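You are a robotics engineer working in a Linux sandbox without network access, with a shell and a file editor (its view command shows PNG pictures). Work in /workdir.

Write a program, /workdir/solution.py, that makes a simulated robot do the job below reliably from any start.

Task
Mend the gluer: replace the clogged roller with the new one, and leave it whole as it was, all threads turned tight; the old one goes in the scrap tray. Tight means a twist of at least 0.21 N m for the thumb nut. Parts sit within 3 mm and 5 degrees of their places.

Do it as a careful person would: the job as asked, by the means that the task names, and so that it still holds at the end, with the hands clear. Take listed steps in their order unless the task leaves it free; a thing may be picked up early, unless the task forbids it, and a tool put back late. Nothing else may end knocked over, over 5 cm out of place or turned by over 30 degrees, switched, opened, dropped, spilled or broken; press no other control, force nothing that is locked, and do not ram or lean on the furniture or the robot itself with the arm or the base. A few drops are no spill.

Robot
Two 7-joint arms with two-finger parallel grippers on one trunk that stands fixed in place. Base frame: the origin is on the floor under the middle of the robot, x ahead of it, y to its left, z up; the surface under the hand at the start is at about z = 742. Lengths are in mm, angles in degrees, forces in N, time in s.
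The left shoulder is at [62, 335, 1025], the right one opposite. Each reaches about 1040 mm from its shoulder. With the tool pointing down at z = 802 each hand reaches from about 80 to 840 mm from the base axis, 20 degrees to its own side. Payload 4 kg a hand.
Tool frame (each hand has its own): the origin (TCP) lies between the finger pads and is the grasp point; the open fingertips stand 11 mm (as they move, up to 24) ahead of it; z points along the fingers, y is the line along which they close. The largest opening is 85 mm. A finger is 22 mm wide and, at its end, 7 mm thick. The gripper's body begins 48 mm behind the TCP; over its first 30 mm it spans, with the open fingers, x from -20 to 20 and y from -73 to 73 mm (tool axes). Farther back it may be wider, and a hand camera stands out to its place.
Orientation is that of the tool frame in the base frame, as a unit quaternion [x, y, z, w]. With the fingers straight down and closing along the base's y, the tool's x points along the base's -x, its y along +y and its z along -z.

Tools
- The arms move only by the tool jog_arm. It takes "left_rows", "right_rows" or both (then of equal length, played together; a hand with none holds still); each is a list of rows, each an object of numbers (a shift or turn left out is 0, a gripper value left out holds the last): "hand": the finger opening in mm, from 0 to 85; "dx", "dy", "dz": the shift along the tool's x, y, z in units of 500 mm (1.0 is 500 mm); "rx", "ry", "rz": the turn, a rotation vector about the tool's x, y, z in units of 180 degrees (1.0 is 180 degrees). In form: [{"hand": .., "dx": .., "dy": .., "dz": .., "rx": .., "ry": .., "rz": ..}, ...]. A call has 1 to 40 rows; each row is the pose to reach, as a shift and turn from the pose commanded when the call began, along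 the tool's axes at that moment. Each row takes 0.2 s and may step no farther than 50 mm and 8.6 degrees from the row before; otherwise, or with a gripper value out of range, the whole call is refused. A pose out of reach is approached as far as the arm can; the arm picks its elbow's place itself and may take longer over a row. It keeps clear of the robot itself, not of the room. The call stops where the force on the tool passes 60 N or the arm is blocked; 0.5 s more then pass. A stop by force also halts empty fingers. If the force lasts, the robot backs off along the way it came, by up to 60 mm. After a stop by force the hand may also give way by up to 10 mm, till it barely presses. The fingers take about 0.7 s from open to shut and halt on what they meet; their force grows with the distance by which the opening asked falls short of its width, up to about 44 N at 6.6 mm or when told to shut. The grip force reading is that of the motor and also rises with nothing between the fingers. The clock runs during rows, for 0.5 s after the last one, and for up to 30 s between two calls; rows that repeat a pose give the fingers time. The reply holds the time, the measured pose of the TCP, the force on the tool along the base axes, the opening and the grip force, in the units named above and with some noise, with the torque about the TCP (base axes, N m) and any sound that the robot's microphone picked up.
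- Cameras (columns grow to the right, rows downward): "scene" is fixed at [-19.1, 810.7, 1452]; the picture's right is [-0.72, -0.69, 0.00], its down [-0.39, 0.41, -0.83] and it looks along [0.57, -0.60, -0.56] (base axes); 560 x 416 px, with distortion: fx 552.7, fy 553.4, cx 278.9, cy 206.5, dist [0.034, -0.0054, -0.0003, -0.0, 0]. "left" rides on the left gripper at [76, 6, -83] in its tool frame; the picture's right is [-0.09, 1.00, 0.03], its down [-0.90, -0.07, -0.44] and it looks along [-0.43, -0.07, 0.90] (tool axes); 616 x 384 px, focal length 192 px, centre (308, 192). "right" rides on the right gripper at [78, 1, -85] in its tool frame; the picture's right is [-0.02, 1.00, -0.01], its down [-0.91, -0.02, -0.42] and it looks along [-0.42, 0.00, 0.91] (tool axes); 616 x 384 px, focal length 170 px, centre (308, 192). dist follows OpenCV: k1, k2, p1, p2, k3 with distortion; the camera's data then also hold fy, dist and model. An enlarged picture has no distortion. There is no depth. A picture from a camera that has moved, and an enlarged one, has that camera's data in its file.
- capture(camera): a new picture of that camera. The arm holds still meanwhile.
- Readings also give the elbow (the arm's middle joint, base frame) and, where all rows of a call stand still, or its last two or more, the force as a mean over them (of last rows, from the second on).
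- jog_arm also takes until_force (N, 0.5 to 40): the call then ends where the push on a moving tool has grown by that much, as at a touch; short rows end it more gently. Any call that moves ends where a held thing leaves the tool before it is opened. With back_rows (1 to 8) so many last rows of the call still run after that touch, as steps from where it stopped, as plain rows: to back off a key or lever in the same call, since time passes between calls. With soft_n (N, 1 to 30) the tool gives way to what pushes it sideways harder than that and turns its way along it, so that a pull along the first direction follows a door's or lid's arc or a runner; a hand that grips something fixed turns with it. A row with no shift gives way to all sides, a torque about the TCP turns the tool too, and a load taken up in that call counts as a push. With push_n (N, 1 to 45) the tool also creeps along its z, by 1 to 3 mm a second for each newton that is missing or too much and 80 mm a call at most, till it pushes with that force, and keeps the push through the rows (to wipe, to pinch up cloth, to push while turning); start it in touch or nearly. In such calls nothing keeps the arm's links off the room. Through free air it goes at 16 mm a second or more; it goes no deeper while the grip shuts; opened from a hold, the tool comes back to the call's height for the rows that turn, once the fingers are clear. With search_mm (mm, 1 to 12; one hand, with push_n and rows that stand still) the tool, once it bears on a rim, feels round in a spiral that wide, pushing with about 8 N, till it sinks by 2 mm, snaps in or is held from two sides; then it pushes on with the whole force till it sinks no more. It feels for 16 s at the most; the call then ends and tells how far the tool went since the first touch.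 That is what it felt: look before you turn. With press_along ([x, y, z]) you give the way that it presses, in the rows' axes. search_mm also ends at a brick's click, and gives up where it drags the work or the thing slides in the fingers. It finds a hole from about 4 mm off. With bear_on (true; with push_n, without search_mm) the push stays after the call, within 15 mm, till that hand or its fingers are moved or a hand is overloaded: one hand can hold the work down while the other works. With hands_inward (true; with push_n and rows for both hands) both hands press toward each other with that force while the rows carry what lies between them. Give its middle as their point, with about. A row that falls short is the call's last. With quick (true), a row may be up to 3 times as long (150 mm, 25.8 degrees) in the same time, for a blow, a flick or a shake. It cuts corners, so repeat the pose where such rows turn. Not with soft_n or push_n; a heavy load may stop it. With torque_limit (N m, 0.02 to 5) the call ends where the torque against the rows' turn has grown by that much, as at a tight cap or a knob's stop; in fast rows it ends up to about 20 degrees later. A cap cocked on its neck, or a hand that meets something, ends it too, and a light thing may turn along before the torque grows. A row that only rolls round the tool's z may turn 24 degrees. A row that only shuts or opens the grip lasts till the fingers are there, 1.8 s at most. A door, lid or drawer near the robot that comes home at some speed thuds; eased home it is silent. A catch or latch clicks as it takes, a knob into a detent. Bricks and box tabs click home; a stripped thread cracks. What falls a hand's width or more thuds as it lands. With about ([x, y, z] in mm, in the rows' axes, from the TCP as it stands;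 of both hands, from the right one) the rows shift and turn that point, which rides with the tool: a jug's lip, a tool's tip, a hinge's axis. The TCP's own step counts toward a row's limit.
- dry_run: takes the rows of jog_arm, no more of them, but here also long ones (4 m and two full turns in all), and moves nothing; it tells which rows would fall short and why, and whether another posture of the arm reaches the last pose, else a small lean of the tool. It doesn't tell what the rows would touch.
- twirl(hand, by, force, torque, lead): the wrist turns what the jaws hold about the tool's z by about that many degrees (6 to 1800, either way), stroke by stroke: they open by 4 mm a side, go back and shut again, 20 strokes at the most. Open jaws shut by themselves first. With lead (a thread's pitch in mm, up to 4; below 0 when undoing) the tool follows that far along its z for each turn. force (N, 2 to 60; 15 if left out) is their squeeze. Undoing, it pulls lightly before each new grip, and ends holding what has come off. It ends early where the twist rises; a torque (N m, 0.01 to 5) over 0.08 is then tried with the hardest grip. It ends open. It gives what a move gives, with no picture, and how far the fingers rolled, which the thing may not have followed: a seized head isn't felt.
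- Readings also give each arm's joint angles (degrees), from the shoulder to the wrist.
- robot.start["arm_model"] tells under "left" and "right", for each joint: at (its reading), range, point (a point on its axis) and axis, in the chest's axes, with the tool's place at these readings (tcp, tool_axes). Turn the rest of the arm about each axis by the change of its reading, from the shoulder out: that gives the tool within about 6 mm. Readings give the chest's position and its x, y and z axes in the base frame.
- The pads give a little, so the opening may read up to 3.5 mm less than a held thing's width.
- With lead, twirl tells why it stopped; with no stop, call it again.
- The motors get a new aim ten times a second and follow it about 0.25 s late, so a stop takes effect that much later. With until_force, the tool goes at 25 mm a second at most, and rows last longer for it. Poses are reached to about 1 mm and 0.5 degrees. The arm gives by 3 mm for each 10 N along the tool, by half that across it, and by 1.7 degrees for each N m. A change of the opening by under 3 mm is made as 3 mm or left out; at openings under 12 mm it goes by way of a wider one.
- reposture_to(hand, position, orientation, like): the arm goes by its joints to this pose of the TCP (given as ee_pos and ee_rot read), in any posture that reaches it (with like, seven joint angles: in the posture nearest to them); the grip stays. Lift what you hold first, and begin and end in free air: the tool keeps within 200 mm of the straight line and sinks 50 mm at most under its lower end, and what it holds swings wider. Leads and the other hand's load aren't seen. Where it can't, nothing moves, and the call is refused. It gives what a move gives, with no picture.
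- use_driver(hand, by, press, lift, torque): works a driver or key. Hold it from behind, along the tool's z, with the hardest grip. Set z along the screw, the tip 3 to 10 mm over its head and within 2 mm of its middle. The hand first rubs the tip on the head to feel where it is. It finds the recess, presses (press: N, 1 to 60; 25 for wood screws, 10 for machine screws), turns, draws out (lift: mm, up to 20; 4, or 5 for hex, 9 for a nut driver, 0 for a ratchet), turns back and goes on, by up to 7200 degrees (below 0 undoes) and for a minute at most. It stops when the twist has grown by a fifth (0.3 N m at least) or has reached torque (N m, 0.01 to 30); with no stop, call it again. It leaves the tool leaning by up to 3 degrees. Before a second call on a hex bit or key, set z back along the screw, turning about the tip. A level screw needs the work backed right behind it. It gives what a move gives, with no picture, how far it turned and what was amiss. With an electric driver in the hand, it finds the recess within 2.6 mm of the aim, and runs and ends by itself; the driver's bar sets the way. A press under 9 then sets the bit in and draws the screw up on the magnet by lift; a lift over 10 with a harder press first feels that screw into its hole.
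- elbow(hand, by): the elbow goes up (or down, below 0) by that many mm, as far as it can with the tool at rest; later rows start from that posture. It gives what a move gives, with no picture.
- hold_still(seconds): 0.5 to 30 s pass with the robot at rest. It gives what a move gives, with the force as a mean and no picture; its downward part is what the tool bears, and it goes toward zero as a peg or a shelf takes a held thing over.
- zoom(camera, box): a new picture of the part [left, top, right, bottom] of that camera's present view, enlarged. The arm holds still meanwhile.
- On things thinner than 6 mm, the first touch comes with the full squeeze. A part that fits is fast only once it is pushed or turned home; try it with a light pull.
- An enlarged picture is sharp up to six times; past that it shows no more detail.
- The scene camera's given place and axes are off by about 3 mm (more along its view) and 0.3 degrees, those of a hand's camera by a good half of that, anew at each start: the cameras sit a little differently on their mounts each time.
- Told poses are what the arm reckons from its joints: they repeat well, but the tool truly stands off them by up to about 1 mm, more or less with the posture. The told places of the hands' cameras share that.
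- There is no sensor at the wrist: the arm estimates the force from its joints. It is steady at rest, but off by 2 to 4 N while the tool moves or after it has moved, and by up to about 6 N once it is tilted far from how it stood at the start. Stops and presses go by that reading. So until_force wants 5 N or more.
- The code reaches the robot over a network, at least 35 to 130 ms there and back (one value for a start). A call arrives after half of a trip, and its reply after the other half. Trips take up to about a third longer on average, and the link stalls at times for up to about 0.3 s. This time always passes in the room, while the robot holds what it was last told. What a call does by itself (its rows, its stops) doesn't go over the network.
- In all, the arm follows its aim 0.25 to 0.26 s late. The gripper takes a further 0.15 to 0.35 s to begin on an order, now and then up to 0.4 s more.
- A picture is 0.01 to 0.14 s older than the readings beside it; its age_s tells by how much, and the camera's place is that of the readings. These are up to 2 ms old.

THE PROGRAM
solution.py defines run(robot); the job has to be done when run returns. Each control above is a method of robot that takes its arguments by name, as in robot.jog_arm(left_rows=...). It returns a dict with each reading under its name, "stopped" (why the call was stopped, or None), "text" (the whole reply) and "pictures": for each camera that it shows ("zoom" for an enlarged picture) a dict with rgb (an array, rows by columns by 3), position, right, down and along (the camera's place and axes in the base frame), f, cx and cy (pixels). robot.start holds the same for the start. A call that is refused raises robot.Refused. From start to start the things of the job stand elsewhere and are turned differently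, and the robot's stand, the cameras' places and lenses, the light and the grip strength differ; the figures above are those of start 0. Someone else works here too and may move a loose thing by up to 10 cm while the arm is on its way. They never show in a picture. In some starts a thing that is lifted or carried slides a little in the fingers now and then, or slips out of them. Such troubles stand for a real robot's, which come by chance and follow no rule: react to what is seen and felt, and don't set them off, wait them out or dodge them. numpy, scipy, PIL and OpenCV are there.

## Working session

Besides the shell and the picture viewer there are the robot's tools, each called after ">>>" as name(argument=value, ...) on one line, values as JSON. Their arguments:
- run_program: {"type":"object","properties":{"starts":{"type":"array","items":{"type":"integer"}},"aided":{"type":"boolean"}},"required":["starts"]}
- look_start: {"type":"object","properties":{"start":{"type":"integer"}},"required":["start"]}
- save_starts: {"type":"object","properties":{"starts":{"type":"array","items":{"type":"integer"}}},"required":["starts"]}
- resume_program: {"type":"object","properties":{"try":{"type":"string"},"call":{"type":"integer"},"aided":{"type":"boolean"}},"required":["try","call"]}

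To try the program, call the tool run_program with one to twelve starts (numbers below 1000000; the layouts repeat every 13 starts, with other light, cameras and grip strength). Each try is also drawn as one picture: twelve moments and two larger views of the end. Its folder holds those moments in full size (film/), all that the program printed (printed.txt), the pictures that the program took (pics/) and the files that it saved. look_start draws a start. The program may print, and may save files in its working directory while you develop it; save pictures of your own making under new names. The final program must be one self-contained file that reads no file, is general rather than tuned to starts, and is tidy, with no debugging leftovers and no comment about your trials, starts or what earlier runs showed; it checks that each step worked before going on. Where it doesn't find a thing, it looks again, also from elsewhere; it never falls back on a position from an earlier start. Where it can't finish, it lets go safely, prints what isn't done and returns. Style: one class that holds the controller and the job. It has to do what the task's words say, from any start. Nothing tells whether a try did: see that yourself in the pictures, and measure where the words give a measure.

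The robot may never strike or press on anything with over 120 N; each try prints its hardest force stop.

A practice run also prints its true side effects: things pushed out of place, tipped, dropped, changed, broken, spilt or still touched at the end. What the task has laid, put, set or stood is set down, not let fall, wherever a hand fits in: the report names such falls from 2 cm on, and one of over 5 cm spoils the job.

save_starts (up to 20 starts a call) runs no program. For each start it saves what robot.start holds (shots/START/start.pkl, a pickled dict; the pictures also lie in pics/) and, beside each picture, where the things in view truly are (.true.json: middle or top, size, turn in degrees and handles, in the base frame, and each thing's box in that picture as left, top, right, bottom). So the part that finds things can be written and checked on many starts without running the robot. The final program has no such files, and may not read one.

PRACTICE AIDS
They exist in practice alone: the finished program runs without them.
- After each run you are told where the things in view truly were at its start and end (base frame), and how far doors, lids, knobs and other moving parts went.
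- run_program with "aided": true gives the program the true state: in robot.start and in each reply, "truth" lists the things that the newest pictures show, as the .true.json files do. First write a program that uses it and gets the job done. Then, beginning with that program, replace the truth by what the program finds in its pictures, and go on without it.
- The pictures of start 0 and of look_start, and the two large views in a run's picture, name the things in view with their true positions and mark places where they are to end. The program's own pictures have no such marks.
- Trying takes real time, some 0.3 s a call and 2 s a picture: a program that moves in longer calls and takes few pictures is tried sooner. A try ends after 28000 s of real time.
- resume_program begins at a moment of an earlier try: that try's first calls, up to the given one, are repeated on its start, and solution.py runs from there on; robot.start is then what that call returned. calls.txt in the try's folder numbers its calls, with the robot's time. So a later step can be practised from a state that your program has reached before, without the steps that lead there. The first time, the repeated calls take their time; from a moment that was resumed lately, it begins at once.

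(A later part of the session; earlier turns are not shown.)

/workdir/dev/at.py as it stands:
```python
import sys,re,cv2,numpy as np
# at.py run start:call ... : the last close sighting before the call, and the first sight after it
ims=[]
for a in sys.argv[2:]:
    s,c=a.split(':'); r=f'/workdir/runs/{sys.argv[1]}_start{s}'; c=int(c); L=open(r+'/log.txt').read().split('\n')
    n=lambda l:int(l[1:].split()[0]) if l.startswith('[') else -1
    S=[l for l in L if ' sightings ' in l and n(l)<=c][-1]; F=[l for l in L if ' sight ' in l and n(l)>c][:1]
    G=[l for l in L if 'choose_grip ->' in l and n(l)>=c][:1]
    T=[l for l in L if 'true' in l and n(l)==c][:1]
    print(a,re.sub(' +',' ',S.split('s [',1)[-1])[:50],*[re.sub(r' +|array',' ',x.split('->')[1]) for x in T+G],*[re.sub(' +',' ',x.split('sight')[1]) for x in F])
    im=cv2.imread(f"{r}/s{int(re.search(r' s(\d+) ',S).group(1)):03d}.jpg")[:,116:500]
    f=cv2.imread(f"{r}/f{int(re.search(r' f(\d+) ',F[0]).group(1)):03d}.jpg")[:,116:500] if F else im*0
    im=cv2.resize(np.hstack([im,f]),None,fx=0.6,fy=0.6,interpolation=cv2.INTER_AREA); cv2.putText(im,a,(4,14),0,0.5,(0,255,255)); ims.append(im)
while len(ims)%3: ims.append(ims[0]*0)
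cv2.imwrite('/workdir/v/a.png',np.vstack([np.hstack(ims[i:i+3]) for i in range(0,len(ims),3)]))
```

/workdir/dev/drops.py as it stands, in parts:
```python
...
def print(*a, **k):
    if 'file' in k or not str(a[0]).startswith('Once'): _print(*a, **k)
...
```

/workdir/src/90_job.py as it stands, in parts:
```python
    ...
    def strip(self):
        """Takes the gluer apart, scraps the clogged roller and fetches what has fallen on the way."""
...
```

>>> run_program(starts=[13,16,17,30,35,36,37,38], aided=true)

```text
start 13: the program ran to its end; ended at 1920 s after 1122 calls; force stops 0; side effects: gr nut on the floor; picture: runs/022_start13/film.png
truly, at the start (base frame, mm): new roller middle [411.0, 304.0, 763.0], turned -180.0 degrees; pressure roller middle [450.0, 155.0, 833.0], turned -90.0 degrees; spacer block middle [451.0, 68.0, 811.0], turned -90.0 degrees; spacer block middle [450.0, 242.0, 811.0], turned 90.0 degrees; bridge bar middle [451.0, 155.0, 858.0], turned -90.0 degrees; thumb nut middle [496.0, 78.0, 860.0], turned -90.0 degrees; thumb nut middle [405.0, 231.0, 861.0], turned -1.0 degrees; clogged roller middle [451.0, 155.0, 789.0], turned -90.0 degrees; scrap tray top [522.0, -133.0, 746.0], turned -101.0 degrees; roller cradle middle [498.0, 482.0, 748.0], turned -101.0 degrees; leaflet middle [739.0, 380.0, 866.0], turned -91.0 degrees; scrap tray middle [522.0, -133.0, 761.0], turned -101.0 degrees
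truly, at the end (base frame, mm): new roller middle [411.0, 327.0, 763.0], turned -179.0 degrees; pressure roller middle [368.0, -285.0, 763.0], turned -90.0 degrees; spacer block middle [315.0, 65.0, 755.0], turned -180.0 degrees; spacer block middle [436.0, 403.0, 755.0], turned -45.0 degrees; bridge bar middle [351.0, -79.0, 757.0], turned -90.0 degrees; thumb nut middle [410.0, 189.0, 770.0], turned 113.0 degrees; clogged roller middle [523.0, -132.0, 767.0], turned 79.0 degrees; scrap tray top [529.0, -135.0, 746.0], turned -103.0 degrees; right pegged last middle [501.0, -705.0, 782.0], turned 3.0 degrees; left pegged last middle [502.0, -800.0, 782.0], turned -3.0 degrees; roller cradle middle [499.0, 483.0, 748.0], turned -102.0 degrees; right punched insole middle [311.0, -746.0, 758.0], turned -88.0 degrees; insole rest middle [316.0, -746.0, 749.0], turned 0.0 degrees
Set back: the right nut is not to be seen.
Set back: the left nut could not be brought to its place.
Set back: the left nut could not be brought to its place.
Set back: the left nut could not be brought to its place.
Not finished. Still to be put in place: the new roller, the left spacer, the right spacer, the pressure roller, the bridge, the left nut, the right nut.
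calls 1122 clock 1919.8 real 2106 cpu 485

start 16: the program ran to its end; ended at 4079 s after 2605 calls; force stops 2, the hardest at 140 N; side effects: gr nut on the floor; picture: runs/022_start16/film.png
truly, at the start (base frame, mm): new roller middle [389.0, 318.0, 763.0], turned -98.0 degrees; pressure roller middle [502.0, 114.0, 832.0], turned -96.0 degrees; spacer block middle [494.0, 28.0, 810.0], turned -96.0 degrees; spacer block middle [511.0, 200.0, 810.0], turned 84.0 degrees; bridge bar middle [503.0, 114.0, 857.0], turned -96.0 degrees; thumb nut middle [540.0, 34.0, 859.0], turned 33.0 degrees; thumb nut middle [465.0, 194.0, 859.0], turned -96.0 degrees; clogged roller middle [502.0, 114.0, 789.0], turned -96.0 degrees; scrap tray top [543.0, -184.0, 745.0], turned -111.0 degrees; roller cradle middle [562.0, 424.0, 748.0], turned 42.0 degrees; scrap tray middle [543.0, -184.0, 759.0], turned -111.0 degrees; leaflet middle [790.0, 377.0, 867.0], turned -90.0 degrees
truly, at the end (base frame, mm): new roller middle [502.0, 113.0, 789.0], turned 84.0 degrees; pressure roller middle [503.0, 113.0, 832.0], turned 84.0 degrees; spacer block middle [494.0, 27.0, 810.0], turned -96.0 degrees; spacer block middle [511.0, 200.0, 810.0], turned 84.0 degrees; bridge bar middle [502.0, 114.0, 857.0], turned 84.0 degrees; thumb nut middle [540.0, 34.0, 859.0], turned 132.0 degrees; clogged roller middle [546.0, -185.0, 766.0], turned 69.0 degrees; scrap tray top [542.0, -186.0, 745.0], turned -111.0 degrees; right pegged last middle [464.0, -747.0, 780.0], turned -3.0 degrees; left pegged last middle [455.0, -841.0, 780.0], turned -9.0 degrees; right punched insole middle [271.0, -768.0, 757.0], turned -94.0 degrees; insole rest middle [276.0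, -768.0, 748.0], turned -6.0 degrees; roller cradle middle [562.0, 424.0, 748.0], turned 42.0 degrees
Set back: the left nut is not to be seen.
Set back: the left nut is not to be seen.
Set back: the right nut could not be brought to its place.
solution.py:1663: UserWarning: Gimbal lock detected. Setting third angle to zero since it is not possible to uniquely determine all angles.
  if after: _say(' ', name, '->', after(self, r, *a, **k))
The gluer is mended.
calls 2605 clock 4079.4 real 4048 cpu 828

start 17: the program ran to its end; ended at 1622 s after 919 calls; force stops 0; side effects: gr spacer on the floor; picture: runs/022_start17/film.png
truly, at the start (base frame, mm): new roller middle [520.0, 294.0, 758.0], turned 47.0 degrees; pressure roller middle [599.0, 37.0, 823.0], turned -88.0 degrees; spacer block middle [602.0, -52.0, 801.0], turned -88.0 degrees; spacer block middle [596.0, 125.0, 801.0], turned 92.0 degrees; bridge bar middle [599.0, 37.0, 848.0], turned -88.0 degrees; thumb nut middle [648.0, -39.0, 850.0], turned -88.0 degrees; thumb nut middle [550.0, 113.0, 850.0], turned -88.0 degrees; clogged roller middle [599.0, 37.0, 779.0], turned -88.0 degrees; scrap tray top [694.0, -273.0, 735.0], turned -92.0 degrees; roller cradle middle [520.0, 294.0, 736.0], turned -133.0 degrees
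truly, at the end (base frame, mm): new roller middle [527.0, 464.0, 752.0], turned 137.0 degrees; pressure roller middle [452.0, -79.0, 752.0], turned -88.0 degrees; spacer block middle [463.0, 80.0, 745.0], turned -86.0 degrees; spacer block middle [945.0, -389.0, 3.0], turned 96.0 degrees; bridge bar middle [528.0, -365.0, 746.0], turned -88.0 degrees; thumb nut middle [519.0, -151.0, 741.0], turned -107.0 degrees; thumb nut middle [522.0, -220.0, 741.0], turned -21.0 degrees; clogged roller middle [694.0, -272.0, 756.0], turned 88.0 degrees; scrap tray top [694.0, -273.0, 735.0], turned -92.0 degrees; leaflet middle [851.0, 357.0, 865.0], turned -77.0 degrees; roller cradle middle [517.0, 296.0, 736.0], turned -133.0 degrees; right punched insole middle [492.0, -868.0, 745.0], turned -86.0 degrees; insole rest middle [498.0, -868.0, 737.0], turned 2.0 degrees; right pegged last middle [681.0, -821.0, 770.0], turned 5.0 degrees
Set back: the left spacer is not to be seen.
Set back: the left spacer is not to be seen.
Traceback (most recent call last):
  File "solution.py", line 1695, in run
    try: m.mend()
         ~~~~~~^^
  File "solution.py", line 1582, in mend
    self.strip()
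    ~~~~~~~~~~^^
  File "solution.py", line 1556, in strip
    self.bring(part)
    ~~~~~~~~~~^^^^^^
  File "solution.py", line 1735, in _bring
    raise Exception('gone ' + part.name)
Exception: gone left spacer

calls 919 clock 1622.2 real 1918 cpu 467

start 30: the program ran to its end; ended at 2984 s after 1698 calls; force stops 0; side effects: none; picture: runs/022_start30/film.png
truly, at the start (base frame, mm): new roller middle [520.0, 294.0, 758.0], turned 47.0 degrees; pressure roller middle [599.0, 37.0, 823.0], turned -88.0 degrees; spacer block middle [602.0, -52.0, 801.0], turned -88.0 degrees; spacer block middle [596.0, 125.0, 801.0], turned 92.0 degrees; bridge bar middle [599.0, 37.0, 848.0], turned -88.0 degrees; thumb nut middle [648.0, -39.0, 850.0], turned -88.0 degrees; thumb nut middle [550.0, 113.0, 850.0], turned -88.0 degrees; clogged roller middle [599.0, 37.0, 779.0], turned -88.0 degrees; scrap tray top [694.0, -273.0, 735.0], turned -92.0 degrees; roller cradle middle [520.0, 294.0, 736.0], turned -133.0 degrees; scrap tray middle [694.0, -273.0, 750.0], turned -92.0 degrees; leaflet middle [849.0, 356.0, 865.0], turned -77.0 degrees
truly, at the end (base frame, mm): new roller middle [599.0, 36.0, 779.0], turned 92.0 degrees; pressure roller middle [600.0, 38.0, 823.0], turned 92.0 degrees; spacer block middle [602.0, -52.0, 801.0], turned -89.0 degrees; spacer block middle [596.0, 126.0, 801.0], turned 92.0 degrees; bridge bar middle [600.0, 37.0, 848.0], turned 92.0 degrees; thumb nut middle [550.0, 113.0, 850.0], turned 175.0 degrees; clogged roller middle [694.0, -273.0, 756.0], turned 88.0 degrees; scrap tray top [694.0, -273.0, 735.0], turned -92.0 degrees; right punched insole middle [492.0, -868.0, 745.0], turned -86.0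 degrees; insole rest middle [498.0, -868.0, 737.0], turned 2.0 degrees; right pegged last middle [681.0, -821.0, 770.0], turned 5.0 degrees
Set back: the right nut could not be brought to its place.
solution.py:1663: UserWarning: Gimbal lock detected. Setting third angle to zero since it is not possible to uniquely determine all angles.
  if after: _say(' ', name, '->', after(self, r, *a, **k))
Set back: the right nut is not to be seen.
Set back: the right spacer could not be brought to its place.
The gluer is mended.
calls 1698 clock 2983.8 real 3348 cpu 575

start 35: the program ran to its end; ended at 1407 s after 759 calls; force stops 0; side effects: gr spacer on the floor; picture: runs/022_start35/film.png
truly, at the start (base frame, mm): new roller middle [675.0, 596.0, 755.0], turned 24.0 degrees; pressure roller middle [596.0, 359.0, 834.0], turned -84.0 degrees; spacer block middle [606.0, 261.0, 809.0], turned -84.0 degrees; spacer block middle [585.0, 456.0, 809.0], turned 96.0 degrees; bridge bar middle [596.0, 359.0, 862.0], turned -84.0 degrees; thumb nut middle [656.0, 278.0, 865.0], turned 119.0 degrees; thumb nut middle [536.0, 439.0, 866.0], turned 0.0 degrees; clogged roller middle [596.0, 359.0, 785.0], turned -84.0 degrees; scrap tray top [725.0, 98.0, 735.0], turned -74.0 degrees
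truly, at the end (base frame, mm): new roller middle [675.0, 596.0, 755.0], turned 24.0 degrees; pressure roller middle [461.0, 212.0, 755.0], turned -84.0 degrees; spacer block middle [596.0, 133.0, 746.0], turned 96.0 degrees; bridge bar middle [552.0, -70.0, 749.0], turned -84.0 degrees; thumb nut middle [528.0, 154.0, 743.0], turned 34.0 degrees; thumb nut middle [535.0, 85.0, 743.0], turned -77.0 degrees; clogged roller middle [726.0, 97.0, 759.0], turned -74.0 degrees; scrap tray top [725.0, 98.0, 735.0], turned -74.0 degrees; roller cradle middle [558.0, 627.0, 738.0], turned -56.0 degrees; scrap tray middle [725.0, 98.0, 749.0], turned -74.0 degrees
Set back: the left spacer is not to be seen.
Set back: the left spacer is not to be seen.
Traceback (most recent call last):
  File "solution.py", line 1695, in run
    try: m.mend()
         ~~~~~~^^
  File "solution.py", line 1582, in mend
    self.strip()
    ~~~~~~~~~~^^
  File "solution.py", line 1556, in strip
    self.bring(part)
    ~~~~~~~~~~^^^^^^
  File "solution.py", line 1735, in _bring
    raise Exception('gone ' + part.name)
Exception: gone left spacer

calls 759 clock 1406.6 real 1847 cpu 514

start 36: the program ran to its end; ended at 1512 s after 905 calls; force stops 0; side effects: none; picture: runs/022_start36/film.png
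truly, at the start (base frame, mm): new roller middle [479.0, 192.0, 759.0], turned 179.0 degrees; pressure roller middle [491.0, 38.0, 828.0], turned -92.0 degrees; spacer block middle [487.0, -48.0, 807.0], turned -92.0 degrees; spacer block middle [495.0, 124.0, 807.0], turned 87.0 degrees; bridge bar middle [492.0, 38.0, 854.0], turned -92.0 degrees; thumb nut middle [533.0, -40.0, 857.0], turned 169.0 degrees; thumb nut middle [450.0, 115.0, 856.0], turned -9.0 degrees; clogged roller middle [491.0, 38.0, 786.0], turned -92.0 degrees; scrap tray top [566.0, -232.0, 742.0], turned -84.0 degrees; scrap tray middle [566.0, -232.0, 757.0], turned -84.0 degrees; roller cradle middle [552.0, 333.0, 744.0], turned -79.0 degrees
truly, at the end (base frame, mm): new roller middle [492.0, 39.0, 786.0], turned -92.0 degrees; pressure roller middle [491.0, 37.0, 828.0], turned -92.0 degrees; spacer block middle [488.0, -49.0, 807.0], turned -93.0 degrees; spacer block middle [496.0, 124.0, 807.0], turned 87.0 degrees; bridge bar middle [493.0, 38.0, 853.0], turned 88.0 degrees; thumb nut middle [533.0, -40.0, 855.0], turned 52.0 degrees; thumb nut middle [450.0, 115.0, 855.0], turned -108.0 degrees; clogged roller middle [567.0, -232.0, 763.0], turned -84.0 degrees; scrap tray top [566.0, -232.0, 742.0], turned -84.0 degrees; right pegged last middle [502.0, -824.0, 778.0], turned 1.0 degrees; right punched insole middle [310.0, -856.0, 754.0], turned -90.0 degrees; insole rest middle [315.0, -856.0, 745.0], turned -2.0 degrees
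Set back: the right nut is not to be seen.
The gluer is mended.
calls 905 clock 1511.8 real 1544 cpu 204

start 37: the program ran to its end; ended at 1304 s after 703 calls; force stops 0; side effects: gr spacer on the floor; picture: runs/022_start37/film.png
truly, at the start (base frame, mm): new roller middle [403.0, 373.0, 767.0], turned -32.0 degrees; pressure roller middle [547.0, 393.0, 842.0], turned -52.0 degrees; spacer block middle [606.0, 319.0, 819.0], turned -52.0 degrees; spacer block middle [489.0, 468.0, 819.0], turned 128.0 degrees; bridge bar middle [548.0, 394.0, 870.0], turned -52.0 degrees; thumb nut middle [638.0, 359.0, 873.0], turned -23.0 degrees; thumb nut middle [457.0, 428.0, 873.0], turned -6.0 degrees; clogged roller middle [547.0, 393.0, 795.0], turned -52.0 degrees; scrap tray top [800.0, 254.0, 747.0], turned -52.0 degrees; roller cradle middle [357.0, 682.0, 750.0], turned -4.0 degrees
truly, at the end (base frame, mm): new roller middle [403.0, 373.0, 767.0], turned -32.0 degrees; pressure roller middle [561.0, 142.0, 767.0], turned -52.0 degrees; spacer block middle [686.0, 180.0, 757.0], turned -97.0 degrees; bridge bar middle [209.0, 681.0, 761.0], turned 83.0 degrees; thumb nut middle [671.0, 98.0, 759.0], turned 83.0 degrees; thumb nut middle [596.0, 190.0, 754.0], turned -39.0 degrees; clogged roller middle [800.0, 255.0, 770.0], turned -52.0 degrees; scrap tray top [800.0, 254.0, 747.0], turned -52.0 degrees; leaflet middle [610.0, 869.0, 886.0], turned -53.0 degrees; roller cradle middle [357.0, 682.0, 750.0], turned -4.0 degrees
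Set back: the left spacer is not to be seen.
Set back: the left spacer is not to be seen.
Traceback (most recent call last):
  File "solution.py", line 1695, in run
    try: m.mend()
         ~~~~~~^^
  File "solution.py", line 1582, in mend
    self.strip()
    ~~~~~~~~~~^^
  File "solution.py", line 1556, in strip
    self.bring(part)
    ~~~~~~~~~~^^^^^^
  File "solution.py", line 1735, in _bring
    raise Exception('gone ' + part.name)
Exception: gone left spacer

calls 703 clock 1304.4 real 1617 cpu 430

start 38: the program ran to its end; ended at 1946 s after 1072 calls; force stops 0; side effects: none; picture: runs/022_start38/film.png
truly, at the start (base frame, mm): new roller middle [607.0, 370.0, 776.0], turned 84.0 degrees; pressure roller middle [490.0, 87.0, 838.0], turned -86.0 degrees; spacer block middle [495.0, 2.0, 817.0], turned -86.0 degrees; spacer block middle [484.0, 173.0, 817.0], turned 94.0 degrees; bridge bar middle [490.0, 87.0, 863.0], turned -86.0 degrees; thumb nut middle [539.0, 15.0, 866.0], turned -34.0 degrees; thumb nut middle [441.0, 160.0, 866.0], turned 79.0 degrees; clogged roller middle [490.0, 87.0, 796.0], turned -86.0 degrees; scrap tray top [594.0, -195.0, 753.0], turned -100.0 degrees; roller cradle middle [563.0, 342.0, 755.0], turned -100.0 degrees
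truly, at the end (base frame, mm): new roller middle [607.0, 370.0, 776.0], turned 84.0 degrees; pressure roller middle [348.0, -18.0, 770.0], turned -87.0 degrees; spacer block middle [504.0, -92.0, 762.0], turned 94.0 degrees; spacer block middle [456.0, -66.0, 762.0], turned 94.0 degrees; bridge bar middle [416.0, -234.0, 765.0], turned -86.0 degrees; thumb nut middle [417.0, -102.0, 759.0], turned 148.0 degrees; thumb nut middle [456.0, 41.0, 778.0], turned -24.0 degrees; clogged roller middle [596.0, -194.0, 774.0], turned 79.0 degrees; scrap tray top [594.0, -195.0, 753.0], turned -100.0 degrees; right pegged last middle [591.0, -768.0, 788.0], turned 7.0 degrees; right punched insole middle [403.0, -820.0, 764.0], turned -84.0 degrees; insole rest middle [409.0, -819.0, 755.0], turned 4.0 degrees; left pegged last middle [597.0, -863.0, 788.0], turned 1.0 degrees
Set back: the left nut could not be brought to its place.
Set back: the left nut could not be brought to its place.
Set back: the left nut could not be brought to its place.
Set back: the left nut could not be brought to its place.
Not finished. Still to be put in place: the new roller, the left spacer, the right spacer, the pressure roller, the bridge, the left nut, the right nut.
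calls 1072 clock 1945.7 real 2066 cpu 439
```

```bash
cd /workdir && cat > dev/d.py <<'E'
import sys,re
for r in sys.argv[1:]:
    print('==',r[5:]); L=open(r+'/log.txt').read().split('\n'); out=[]; 
    for i,l in enumerate(L):
        l=re.sub(r' +',' ',l)
        if 'DROP' in l: out.append('\n '+l.split()[0][1:]+' '+l.split('DROP')[1]); first=True
        elif '!!' in l and 'drop' not in l: out.append('!'+l.split()[0][1:]+' '+' '.join(l.split()[3:][:1]+l.split()[-3:])[:28])
        elif 'choose_grip ->' in l and out and int(l.split('price ')[1].split()[0])>8: out.append('m')
        elif 'find -> true' in l and out and first: out.append('found'); first=False
    s=' '.join(out)
    print('\n'.join(x[:230] for x in s.split('\n') if x.strip()))
E
python dev/d.py runs/022_start*; grep -n "force" runs/022_start16/raw.txt | grep -v "touch" | cut -c1-330 | head
```

```text
== 022_start13
 101  right nut [116. -4. 159.] 
 364  left nut [-40. -51. 160.] found m !391 take the tool got m !411 take the tool got m !429 take the tool got m !449 take the tool got m !468 take the tool got m !488 take the tool got m !508 take the tool got m !526 take the t
 559  bridge [150. -62. 140.] found 
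 655  left spacer [-78. -0. 128.] found m m !753 take the tool got m !771 take the tool got m !791 take the tool got m !809 take the tool got m !827 take the tool got m !846 take the tool got m !866 take the tool got m !886 take t
== 022_start16
 169  left nut [ 37. -60. 158.] 
 397  bridge [276. -99. 138.] found 
 447  pressure roller [ 96. -150. 98.] found 
 496  right spacer [130. -27. 152.] found m 
 581  clogged roller [287. 61. 155.] found m !686 insert in the fingers 
 797  pressure roller [ 96. -148. 128.] found 
 955  left nut [ 36. -49. 160.] found m !977 take the tool got m !997 take the tool got m !1019 take the tool got m !1042 take the tool got m !1103 take the tool got m !1125 take the tool got m !1154 take the left nut m 
 1519  pressure roller [ 1. -1. 156.] found !1606 take the tool got !1615 take the tool got !1624 take the tool got !1632 take the tool got !1642 take the tool got m !1841 take the tool got m !1863 take the tool got m !1882 take t
== 022_start17
 152  right nut [186. -87. 122.] found 
 315  right spacer [129. -13. 156.] found m 
 385  left spacer [-79. -0. 131.] found 
 469  new roller [-260. -70. 78.] found 
 522  left spacer [ 236. -152. 113.] 
 704  new roller [ -2. -1. 127.] found
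== 022_start30
 125  right nut [ 81. 41. 161.] found m !148 take the measured one m !162 take the tool got m !184 take arm falls short m !193 take arm falls short m !209 take the tool got m !234 take the tool got m !258 take the measured one m !
 365  left nut [ 68. -70. 161.] found m !401 take the measured one m !410 take the measured one m !419 take the measured one m !429 take the tool got m !447 take the tool got m !454 take the tool got m !473 take the tool got m 
 526  bridge [339. -89. 70.] found 
 574  pressure roller [ 115. -150. 150.] found 
 621  right spacer [ 78. -1. 127.] found m 
 985  right spacer [150. -12. 153.] found !1006 take the tool got !1024 take the tool got !1042 take the tool got !1060 take the tool got !1080 take the tool got !1100 take the tool got !1119 take the tool got m !1154 take the too
 1189  left spacer [ -13. -145. 157.] found m 
 1411  pressure roller [ -1. 0. 158.] found m !1488 take the left nut m
== 022_start35
 203  bridge [ 46. -10. 156.] found 
 279  right spacer [192. -25. 93.] found m 
 340  left spacer [ -24. -115. 168.] found m
== 022_start36
 98  right nut [113. -2. 158.] !332 park of the fingers found 
 380  bridge [ 11. -4. 139.] found m 
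 664  pressure roller [ 109. -147. 113.] found m
== 022_start37
 90  right nut [175. -43. 90.] found m 
 184  left nut [176. -42. 92.] found 
 258  pressure roller [ 39. -28. 173.] found 
 307  right spacer [ 84. -0. 143.] found 
 356  left spacer [ 61. -142. 165.]
== 022_start38
 189  left nut [-17. -51. 156.] found m !203 take the tool got m !205 take the tool got m !207 take the tool got m !212 take the tool got m !216 take the tool got m !220 take the tool got m !226 take the tool got m !231 take the t
 251  bridge [120. -36. 137.] found 
 322  right spacer [ 76. -1. 127.] found m 
 417  left spacer [-137. -67. 151.] found m !496 take the tool got m !516 take the tool got m !535 take the tool got m !555 take the tool got m !575 take the tool got m !595 take the tool got m !615 take the tool got m !633 take t
977:977 1504.5 r jog_arm glide<move<_move 9 [452.6 114.4 810.3][-22.1 -26.9  -1.9] F [-2.2 -1.4  1.2] M [ 0.07 -0.18  0.17] w 34.7 0.3 j [ 86  59  47  79 -16  50 -70] stopped in row 7 (right hand): the force on the tool changed by as much as was asked; the commanded pose now lies on the row's line, as far along as the tool got 
997:997 1544.1 r jog_arm glide<move<_move 9 [437.1 113.1 809.2][148.2  59.2 -14.6] F [-2.6 -0.1  2.4] M [-0.07 -0.04  0.07] w 35.3 0.3 j [92 63 26 90 52 49 36] stopped in row 7 (right hand): the force on the tool changed by as much as was asked; the commanded pose now lies on the row's line, as far along as the tool got 
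1019:1019 1584.8 r jog_arm glide<move<_move 8 [448.9 106.4 805.7][157.6  44.8 -13.4] F [-2.1  0.   2.4] M [-0.05 -0.32  0.02] w 34.7 0.2 j [ 92  55  36 101  43  23  52] stopped in row 7 (right hand): the force on the tool changed by as much as was asked; the commanded pose now lies on the row's line, as far along as the tool got
1042:1042 1628.2 r jog_arm glide<move<_move 8 [464.  108.  819.2][-26.9 -31.    5.2] F [-1.7  0.   0.9] M [-0.02 -0.15  0.1 ] w 35.3 0.0 j [ 88  57  48  86 -12  41 -76] stopped in row 6 (right hand): the force on the tool changed by as much as was asked; the commanded pose now lies on the row's line, as far along as the tool got
1103:1103 1729.4 r jog_arm glide<move<_move 8 [463.4 110.6 823.1][-28.5 -19.6   0.2] F [-4.1  0.1  0.8] M [-0.04 -0.43  0.07] w 36.4 0.1 j [ 79  56  44  76 -20  55 -69] stopped in row 5 (right hand): the force on the tool changed by as much as was asked; the commanded pose now lies on the row's line, as far along as the tool got
1124:1124 1769.6 l jog_arm settle<take<bring 5 [455.6  94.4 837.1][-10.6 -29.9   8.1] F [2.3 1.8 1.3] M [-0.26  0.19  0.01] w 35.3 0.1 j [ 78  36  44 126 -15   5 -22] stopped in row 3 (left hand): the force on the tool passed its limit at 65 N (the readings are from after the stop); the commanded pose is now the measured one 
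1125:1125 1770.6 l jog_arm glide<move<_move 10 [455.8  96.1 837.5][-10.7 -29.8   9.1] F [2.  3.3 2.2] M [-0.41  0.28 -0.06] w 35.3 0.1 j [ 79  37  46 126 -15   6 -22] stopped in row 2 (left hand): the force on the tool changed by as much as was asked; the commanded pose now lies on the row's line, as far along as the tool got 
1606:1606 2468.9 l jog_arm glide<move<_move 9 [504.8 113.5 806.4][-95.6  -0.2  -0.1] F [-0.2  0.1  1.8] M [ 0.09  0.05 -0.02] w 55.3 0.5 j [ 33  41  12  95 -12  45  80] stopped in row 9 (left hand): the force on the tool changed by as much as was asked; the commanded pose now lies on the row's line, as far along as the tool got 
1615:1615 2482.1 l jog_arm glide<move<_move 8 [504.7 113.2 806. ][-95.7  -0.2  -0.3] F [0.4 0.6 0.6] M [-0.02  0.1   0.06] w 55.6 0.1 j [ 33  41  11  95 -11  45  79] stopped in row 8 (left hand): the force on the tool changed by as much as was asked; the commanded pose now lies on the row's line, as far along as the tool got 
1624:1624 2497.6 l jog_arm glide<move<_move 8 [503.9 113.2 806.1][84.3  0.1  0.2] F [1.1 0.9 1.7] M [0.05 0.26 0.  ] w 55.6 0.5 j [ 56  50  52  96 -46  58 -72] stopped in row 8 (left hand): the force on the tool changed by as much as was asked; the commanded pose now lies on the row's line, as far along as the tool got 
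```

```bash
cd /workdir && grep -h -B1 "passed its limit" runs/022_start16/raw.txt | cut -c1-230 | tail -2; sed -n '/^\[1519/,/^\[1642/p' runs/022_start16/log.txt | grep -v "hold\|true" | cut -c1-170 | head -24; python dev/at.py 022 13:380 16:965 16:1830 30:140 30:392 30:1000 38:198 38:490 13:745 | cut -c1-250
```

```text
2221 3472.9 l jog_arm glide<move<_move 5 [459.7 106.6 786.2][-96.    0.2  -0. ] F [-3.3  2.  -4. ] M [0.19 0.17 0.24] w 29.2 36.8 j [ 24  40  -8 103   9  37  59] stopped in row 5 (left hand): the force on the tool changed by as mu
2222 3474.2 l jog_arm glide<move<_move 3 [466.1 105.1 813.1][-95.7   0.5   0.5] F [3.6 1.5 5.7] M [-0.25  0.33  0.02] w 18.0 0.0 j [ 23  38  -9 101  10  42  58] stopped in row 3 (left hand): the force on the tool passed its limit 
[1519 2345] DROP pressure roller [  1.  -1. 156.]
[1519 2345] !! park drop
[1519 2345] find pressure roller
[1525 2351]   s203 sightings pressure roller r180 5.9s [-2 -2 90]F 0.70/0.90 [-2 -2 90]F 0.70/0.90 [-2 -2 90] 0.70/0.85 [-2 -2 90] 0.70/0.85
[1529 2359]   s204 sightings pressure roller r25 2.7s [-2 -2 89]F 0.69/0.89 [-2 -2 90]F 0.69/0.89 [-2 -2 90]F 0.69/0.89 [-2 -2 90] 0.70/0.85
[1529 2359]   find -> [502.5 114.7 831.3][84.4  0.2  0. ] flat True seated True
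[1529 2359]   choose_grip -> right [502.5 114.7 841.4][84.4  0.2  0. ] w 41 price 0 roll 39 strain 1 clash 0
[1533 2365]   f205 sight pressure roller 0.69 d [ 1.7  0.4  0.7 -0.   1.  -0. ]
[1549 2388]   lower -> 0.44 miss [ 0.65 -0.25] F [-3.  -1.7 -2.1] at [  50.  -150.    20.5][180.   0.   0.]
[1551 2390] bring === right spacer
[1551 2390]   choose_grip -> right [493.   10.1 826.8][84.4 -3.3 -0.3] w 13 price 0 roll 47 strain 5 clash 10
[1556 2395]   f207 sight right spacer 0.71 d [-0.6 -0.6 -0.2 -0.  -2.2  0.1]
[1571 2416]   lower -> 0.18 miss [1.39 0.65] F [-2.8 -2.   1.5] at [155.   -5.   12.3][-45.  -0.  -0.]
[1573 2418] bring === left spacer
[1573 2418]   choose_grip -> left [514.3 215.9 826.7][-95.5  -2.3  -0. ] w 13 price 0 roll -82 strain 5 clash 11
[1579 2430]   f209 sight left spacer 0.71 d [ 0.   0.7  0.2 -0.1 -1.9 -0.1]
[1596 2454]   lower -> -0.32 miss [ 0.22 -0.44] F [ 1.4  0.9 -0.7] at [ 175.  -135.    12.3][-90.  -0.   0.]
[1598 2456] bring === new roller
[1598 2456]   choose_grip -> left [503.3 112.9 799. ][-95.7   0.1   0. ] w 41 price 0 roll -69 strain 2 clash 0
[1603 2464]   f211 sight new roller 0.66 d [-0.9  0.7 -0.   0.  -0.1 -0. ]
[1606 2469] !! take the left arm was stopped in row 9 (left hand): the force on the tool changed by as much as was asked; the commanded pose now lies on the row's line, a
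[1606 2469]   choose_grip -> left [504.1 113.8 799. ][-95.7   0.    0. ] w 41 price 0 roll -69 strain 2 clash 0
[1610 2474]   f212 sight new roller 0.67 d [ 0.1  0.   0.3 -0.  -0.1  0. ]
[1615 2482] !! take the left arm was stopped in row 8 (left hand): the force on the tool changed by as much as was asked; the commanded pose now lies on the row's line, a
13:380  39 -54 56]F 0.34/0.42 [ 35 -67 24]F 0.35/0.40 [ 3  right [390.7 181.6 785.9][ 22.2 -54. 0. ] w 26 price 59 roll -55 strain 56 clash 92  left nut 0.73 d [-0.3 -0.7 0.3 -0. -0.1 0.7]
16:965  10 -33 25]F 0.71/0.82 [ 10 -35 28]F 0.69/0.82 [ 1  right [454.3 112.8 792.1][-22.3 -18. -0. ] w 26 price 78 roll -80 strain 20 clash 123  left nut 0.63 d [ 1.2 -0.4 1.3 -1.6 -9.2 -0.5]
16:1830  10 -39 21] 0.79/0.86 [ 10 -39 21] 0.79/0.86 [ 10   left [450.1 113.5 787.8][-30. -18. 0.] w 26 price 49 roll -1 strain 18 clash 149  right nut 0.75 d [ -0. -0.8 1. -0. 0.4 -15.6]
30:140 178 103 14]F 0.74/0.84 [178 103 14] 0.74/0.79 [172  left [ 711.2 -113.8 761.3][-93.9 -54. -0. ] w 27 price 40 roll -77 strain 63 clash 10  right nut 0.81 d [-0.3 -0.5 0.6 0. -0. 0.2]
30:392 178 103 13]F 0.74/0.84 [178 103 12] 0.75/0.80 [171  left [ 711. -113.7 760.8][-93.9 -54. 0. ] w 27 price 40 roll -77 strain 63 clash 10  left nut 0.81 d [-0.3 -0.3 0.8 0. -0. 0.2]
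30:1000 153 30 12]F 0.77/0.90 [153 30 12] 0.77/0.86 [153 3  right [634.4 -88.5 760.7][-88.6 -0.1 -0.1] w 13 price 0 roll -112 strain 3 clash 207  right spacer 0.86 d [ 0.6 0.1 0.6 0.1 -0.4 -0. ]
38:198  45 -37 28]F 0.71/0.85 [ 45 -37 28] 0.71/0.79 [ 42  left [434.8 49.1 794.1][-24. -36. 0.] w 19 price 48 roll 21 strain 37 clash 149  bridge 0.89 d [ 0.6 -0.3 0.1 0.3 -0.2 0.7]
38:490 -206 -49 13]F 0.85/1.05 [-207 -49 13] 0.85/1.01 [-  left [462.9 56.9 800. ][-114.5 -54. 0. ] w 25 price 73 roll -109 strain 57 clash 149  left nut 0.77 d [-1.1 0.2 -0.1 0. -0.1 -0.6]
13:745 -37 -35 28]F 0.56/0.71 [-36 -38 25] 0.59/0.69 [-37  left [421.7 179.2 786.7][-37.9 18. 0. ] w 24 price 49 roll -12 strain 18 clash 10  left nut 0.69 d [-0.5 0.2 0.9 0. -0.1 0.2]
```

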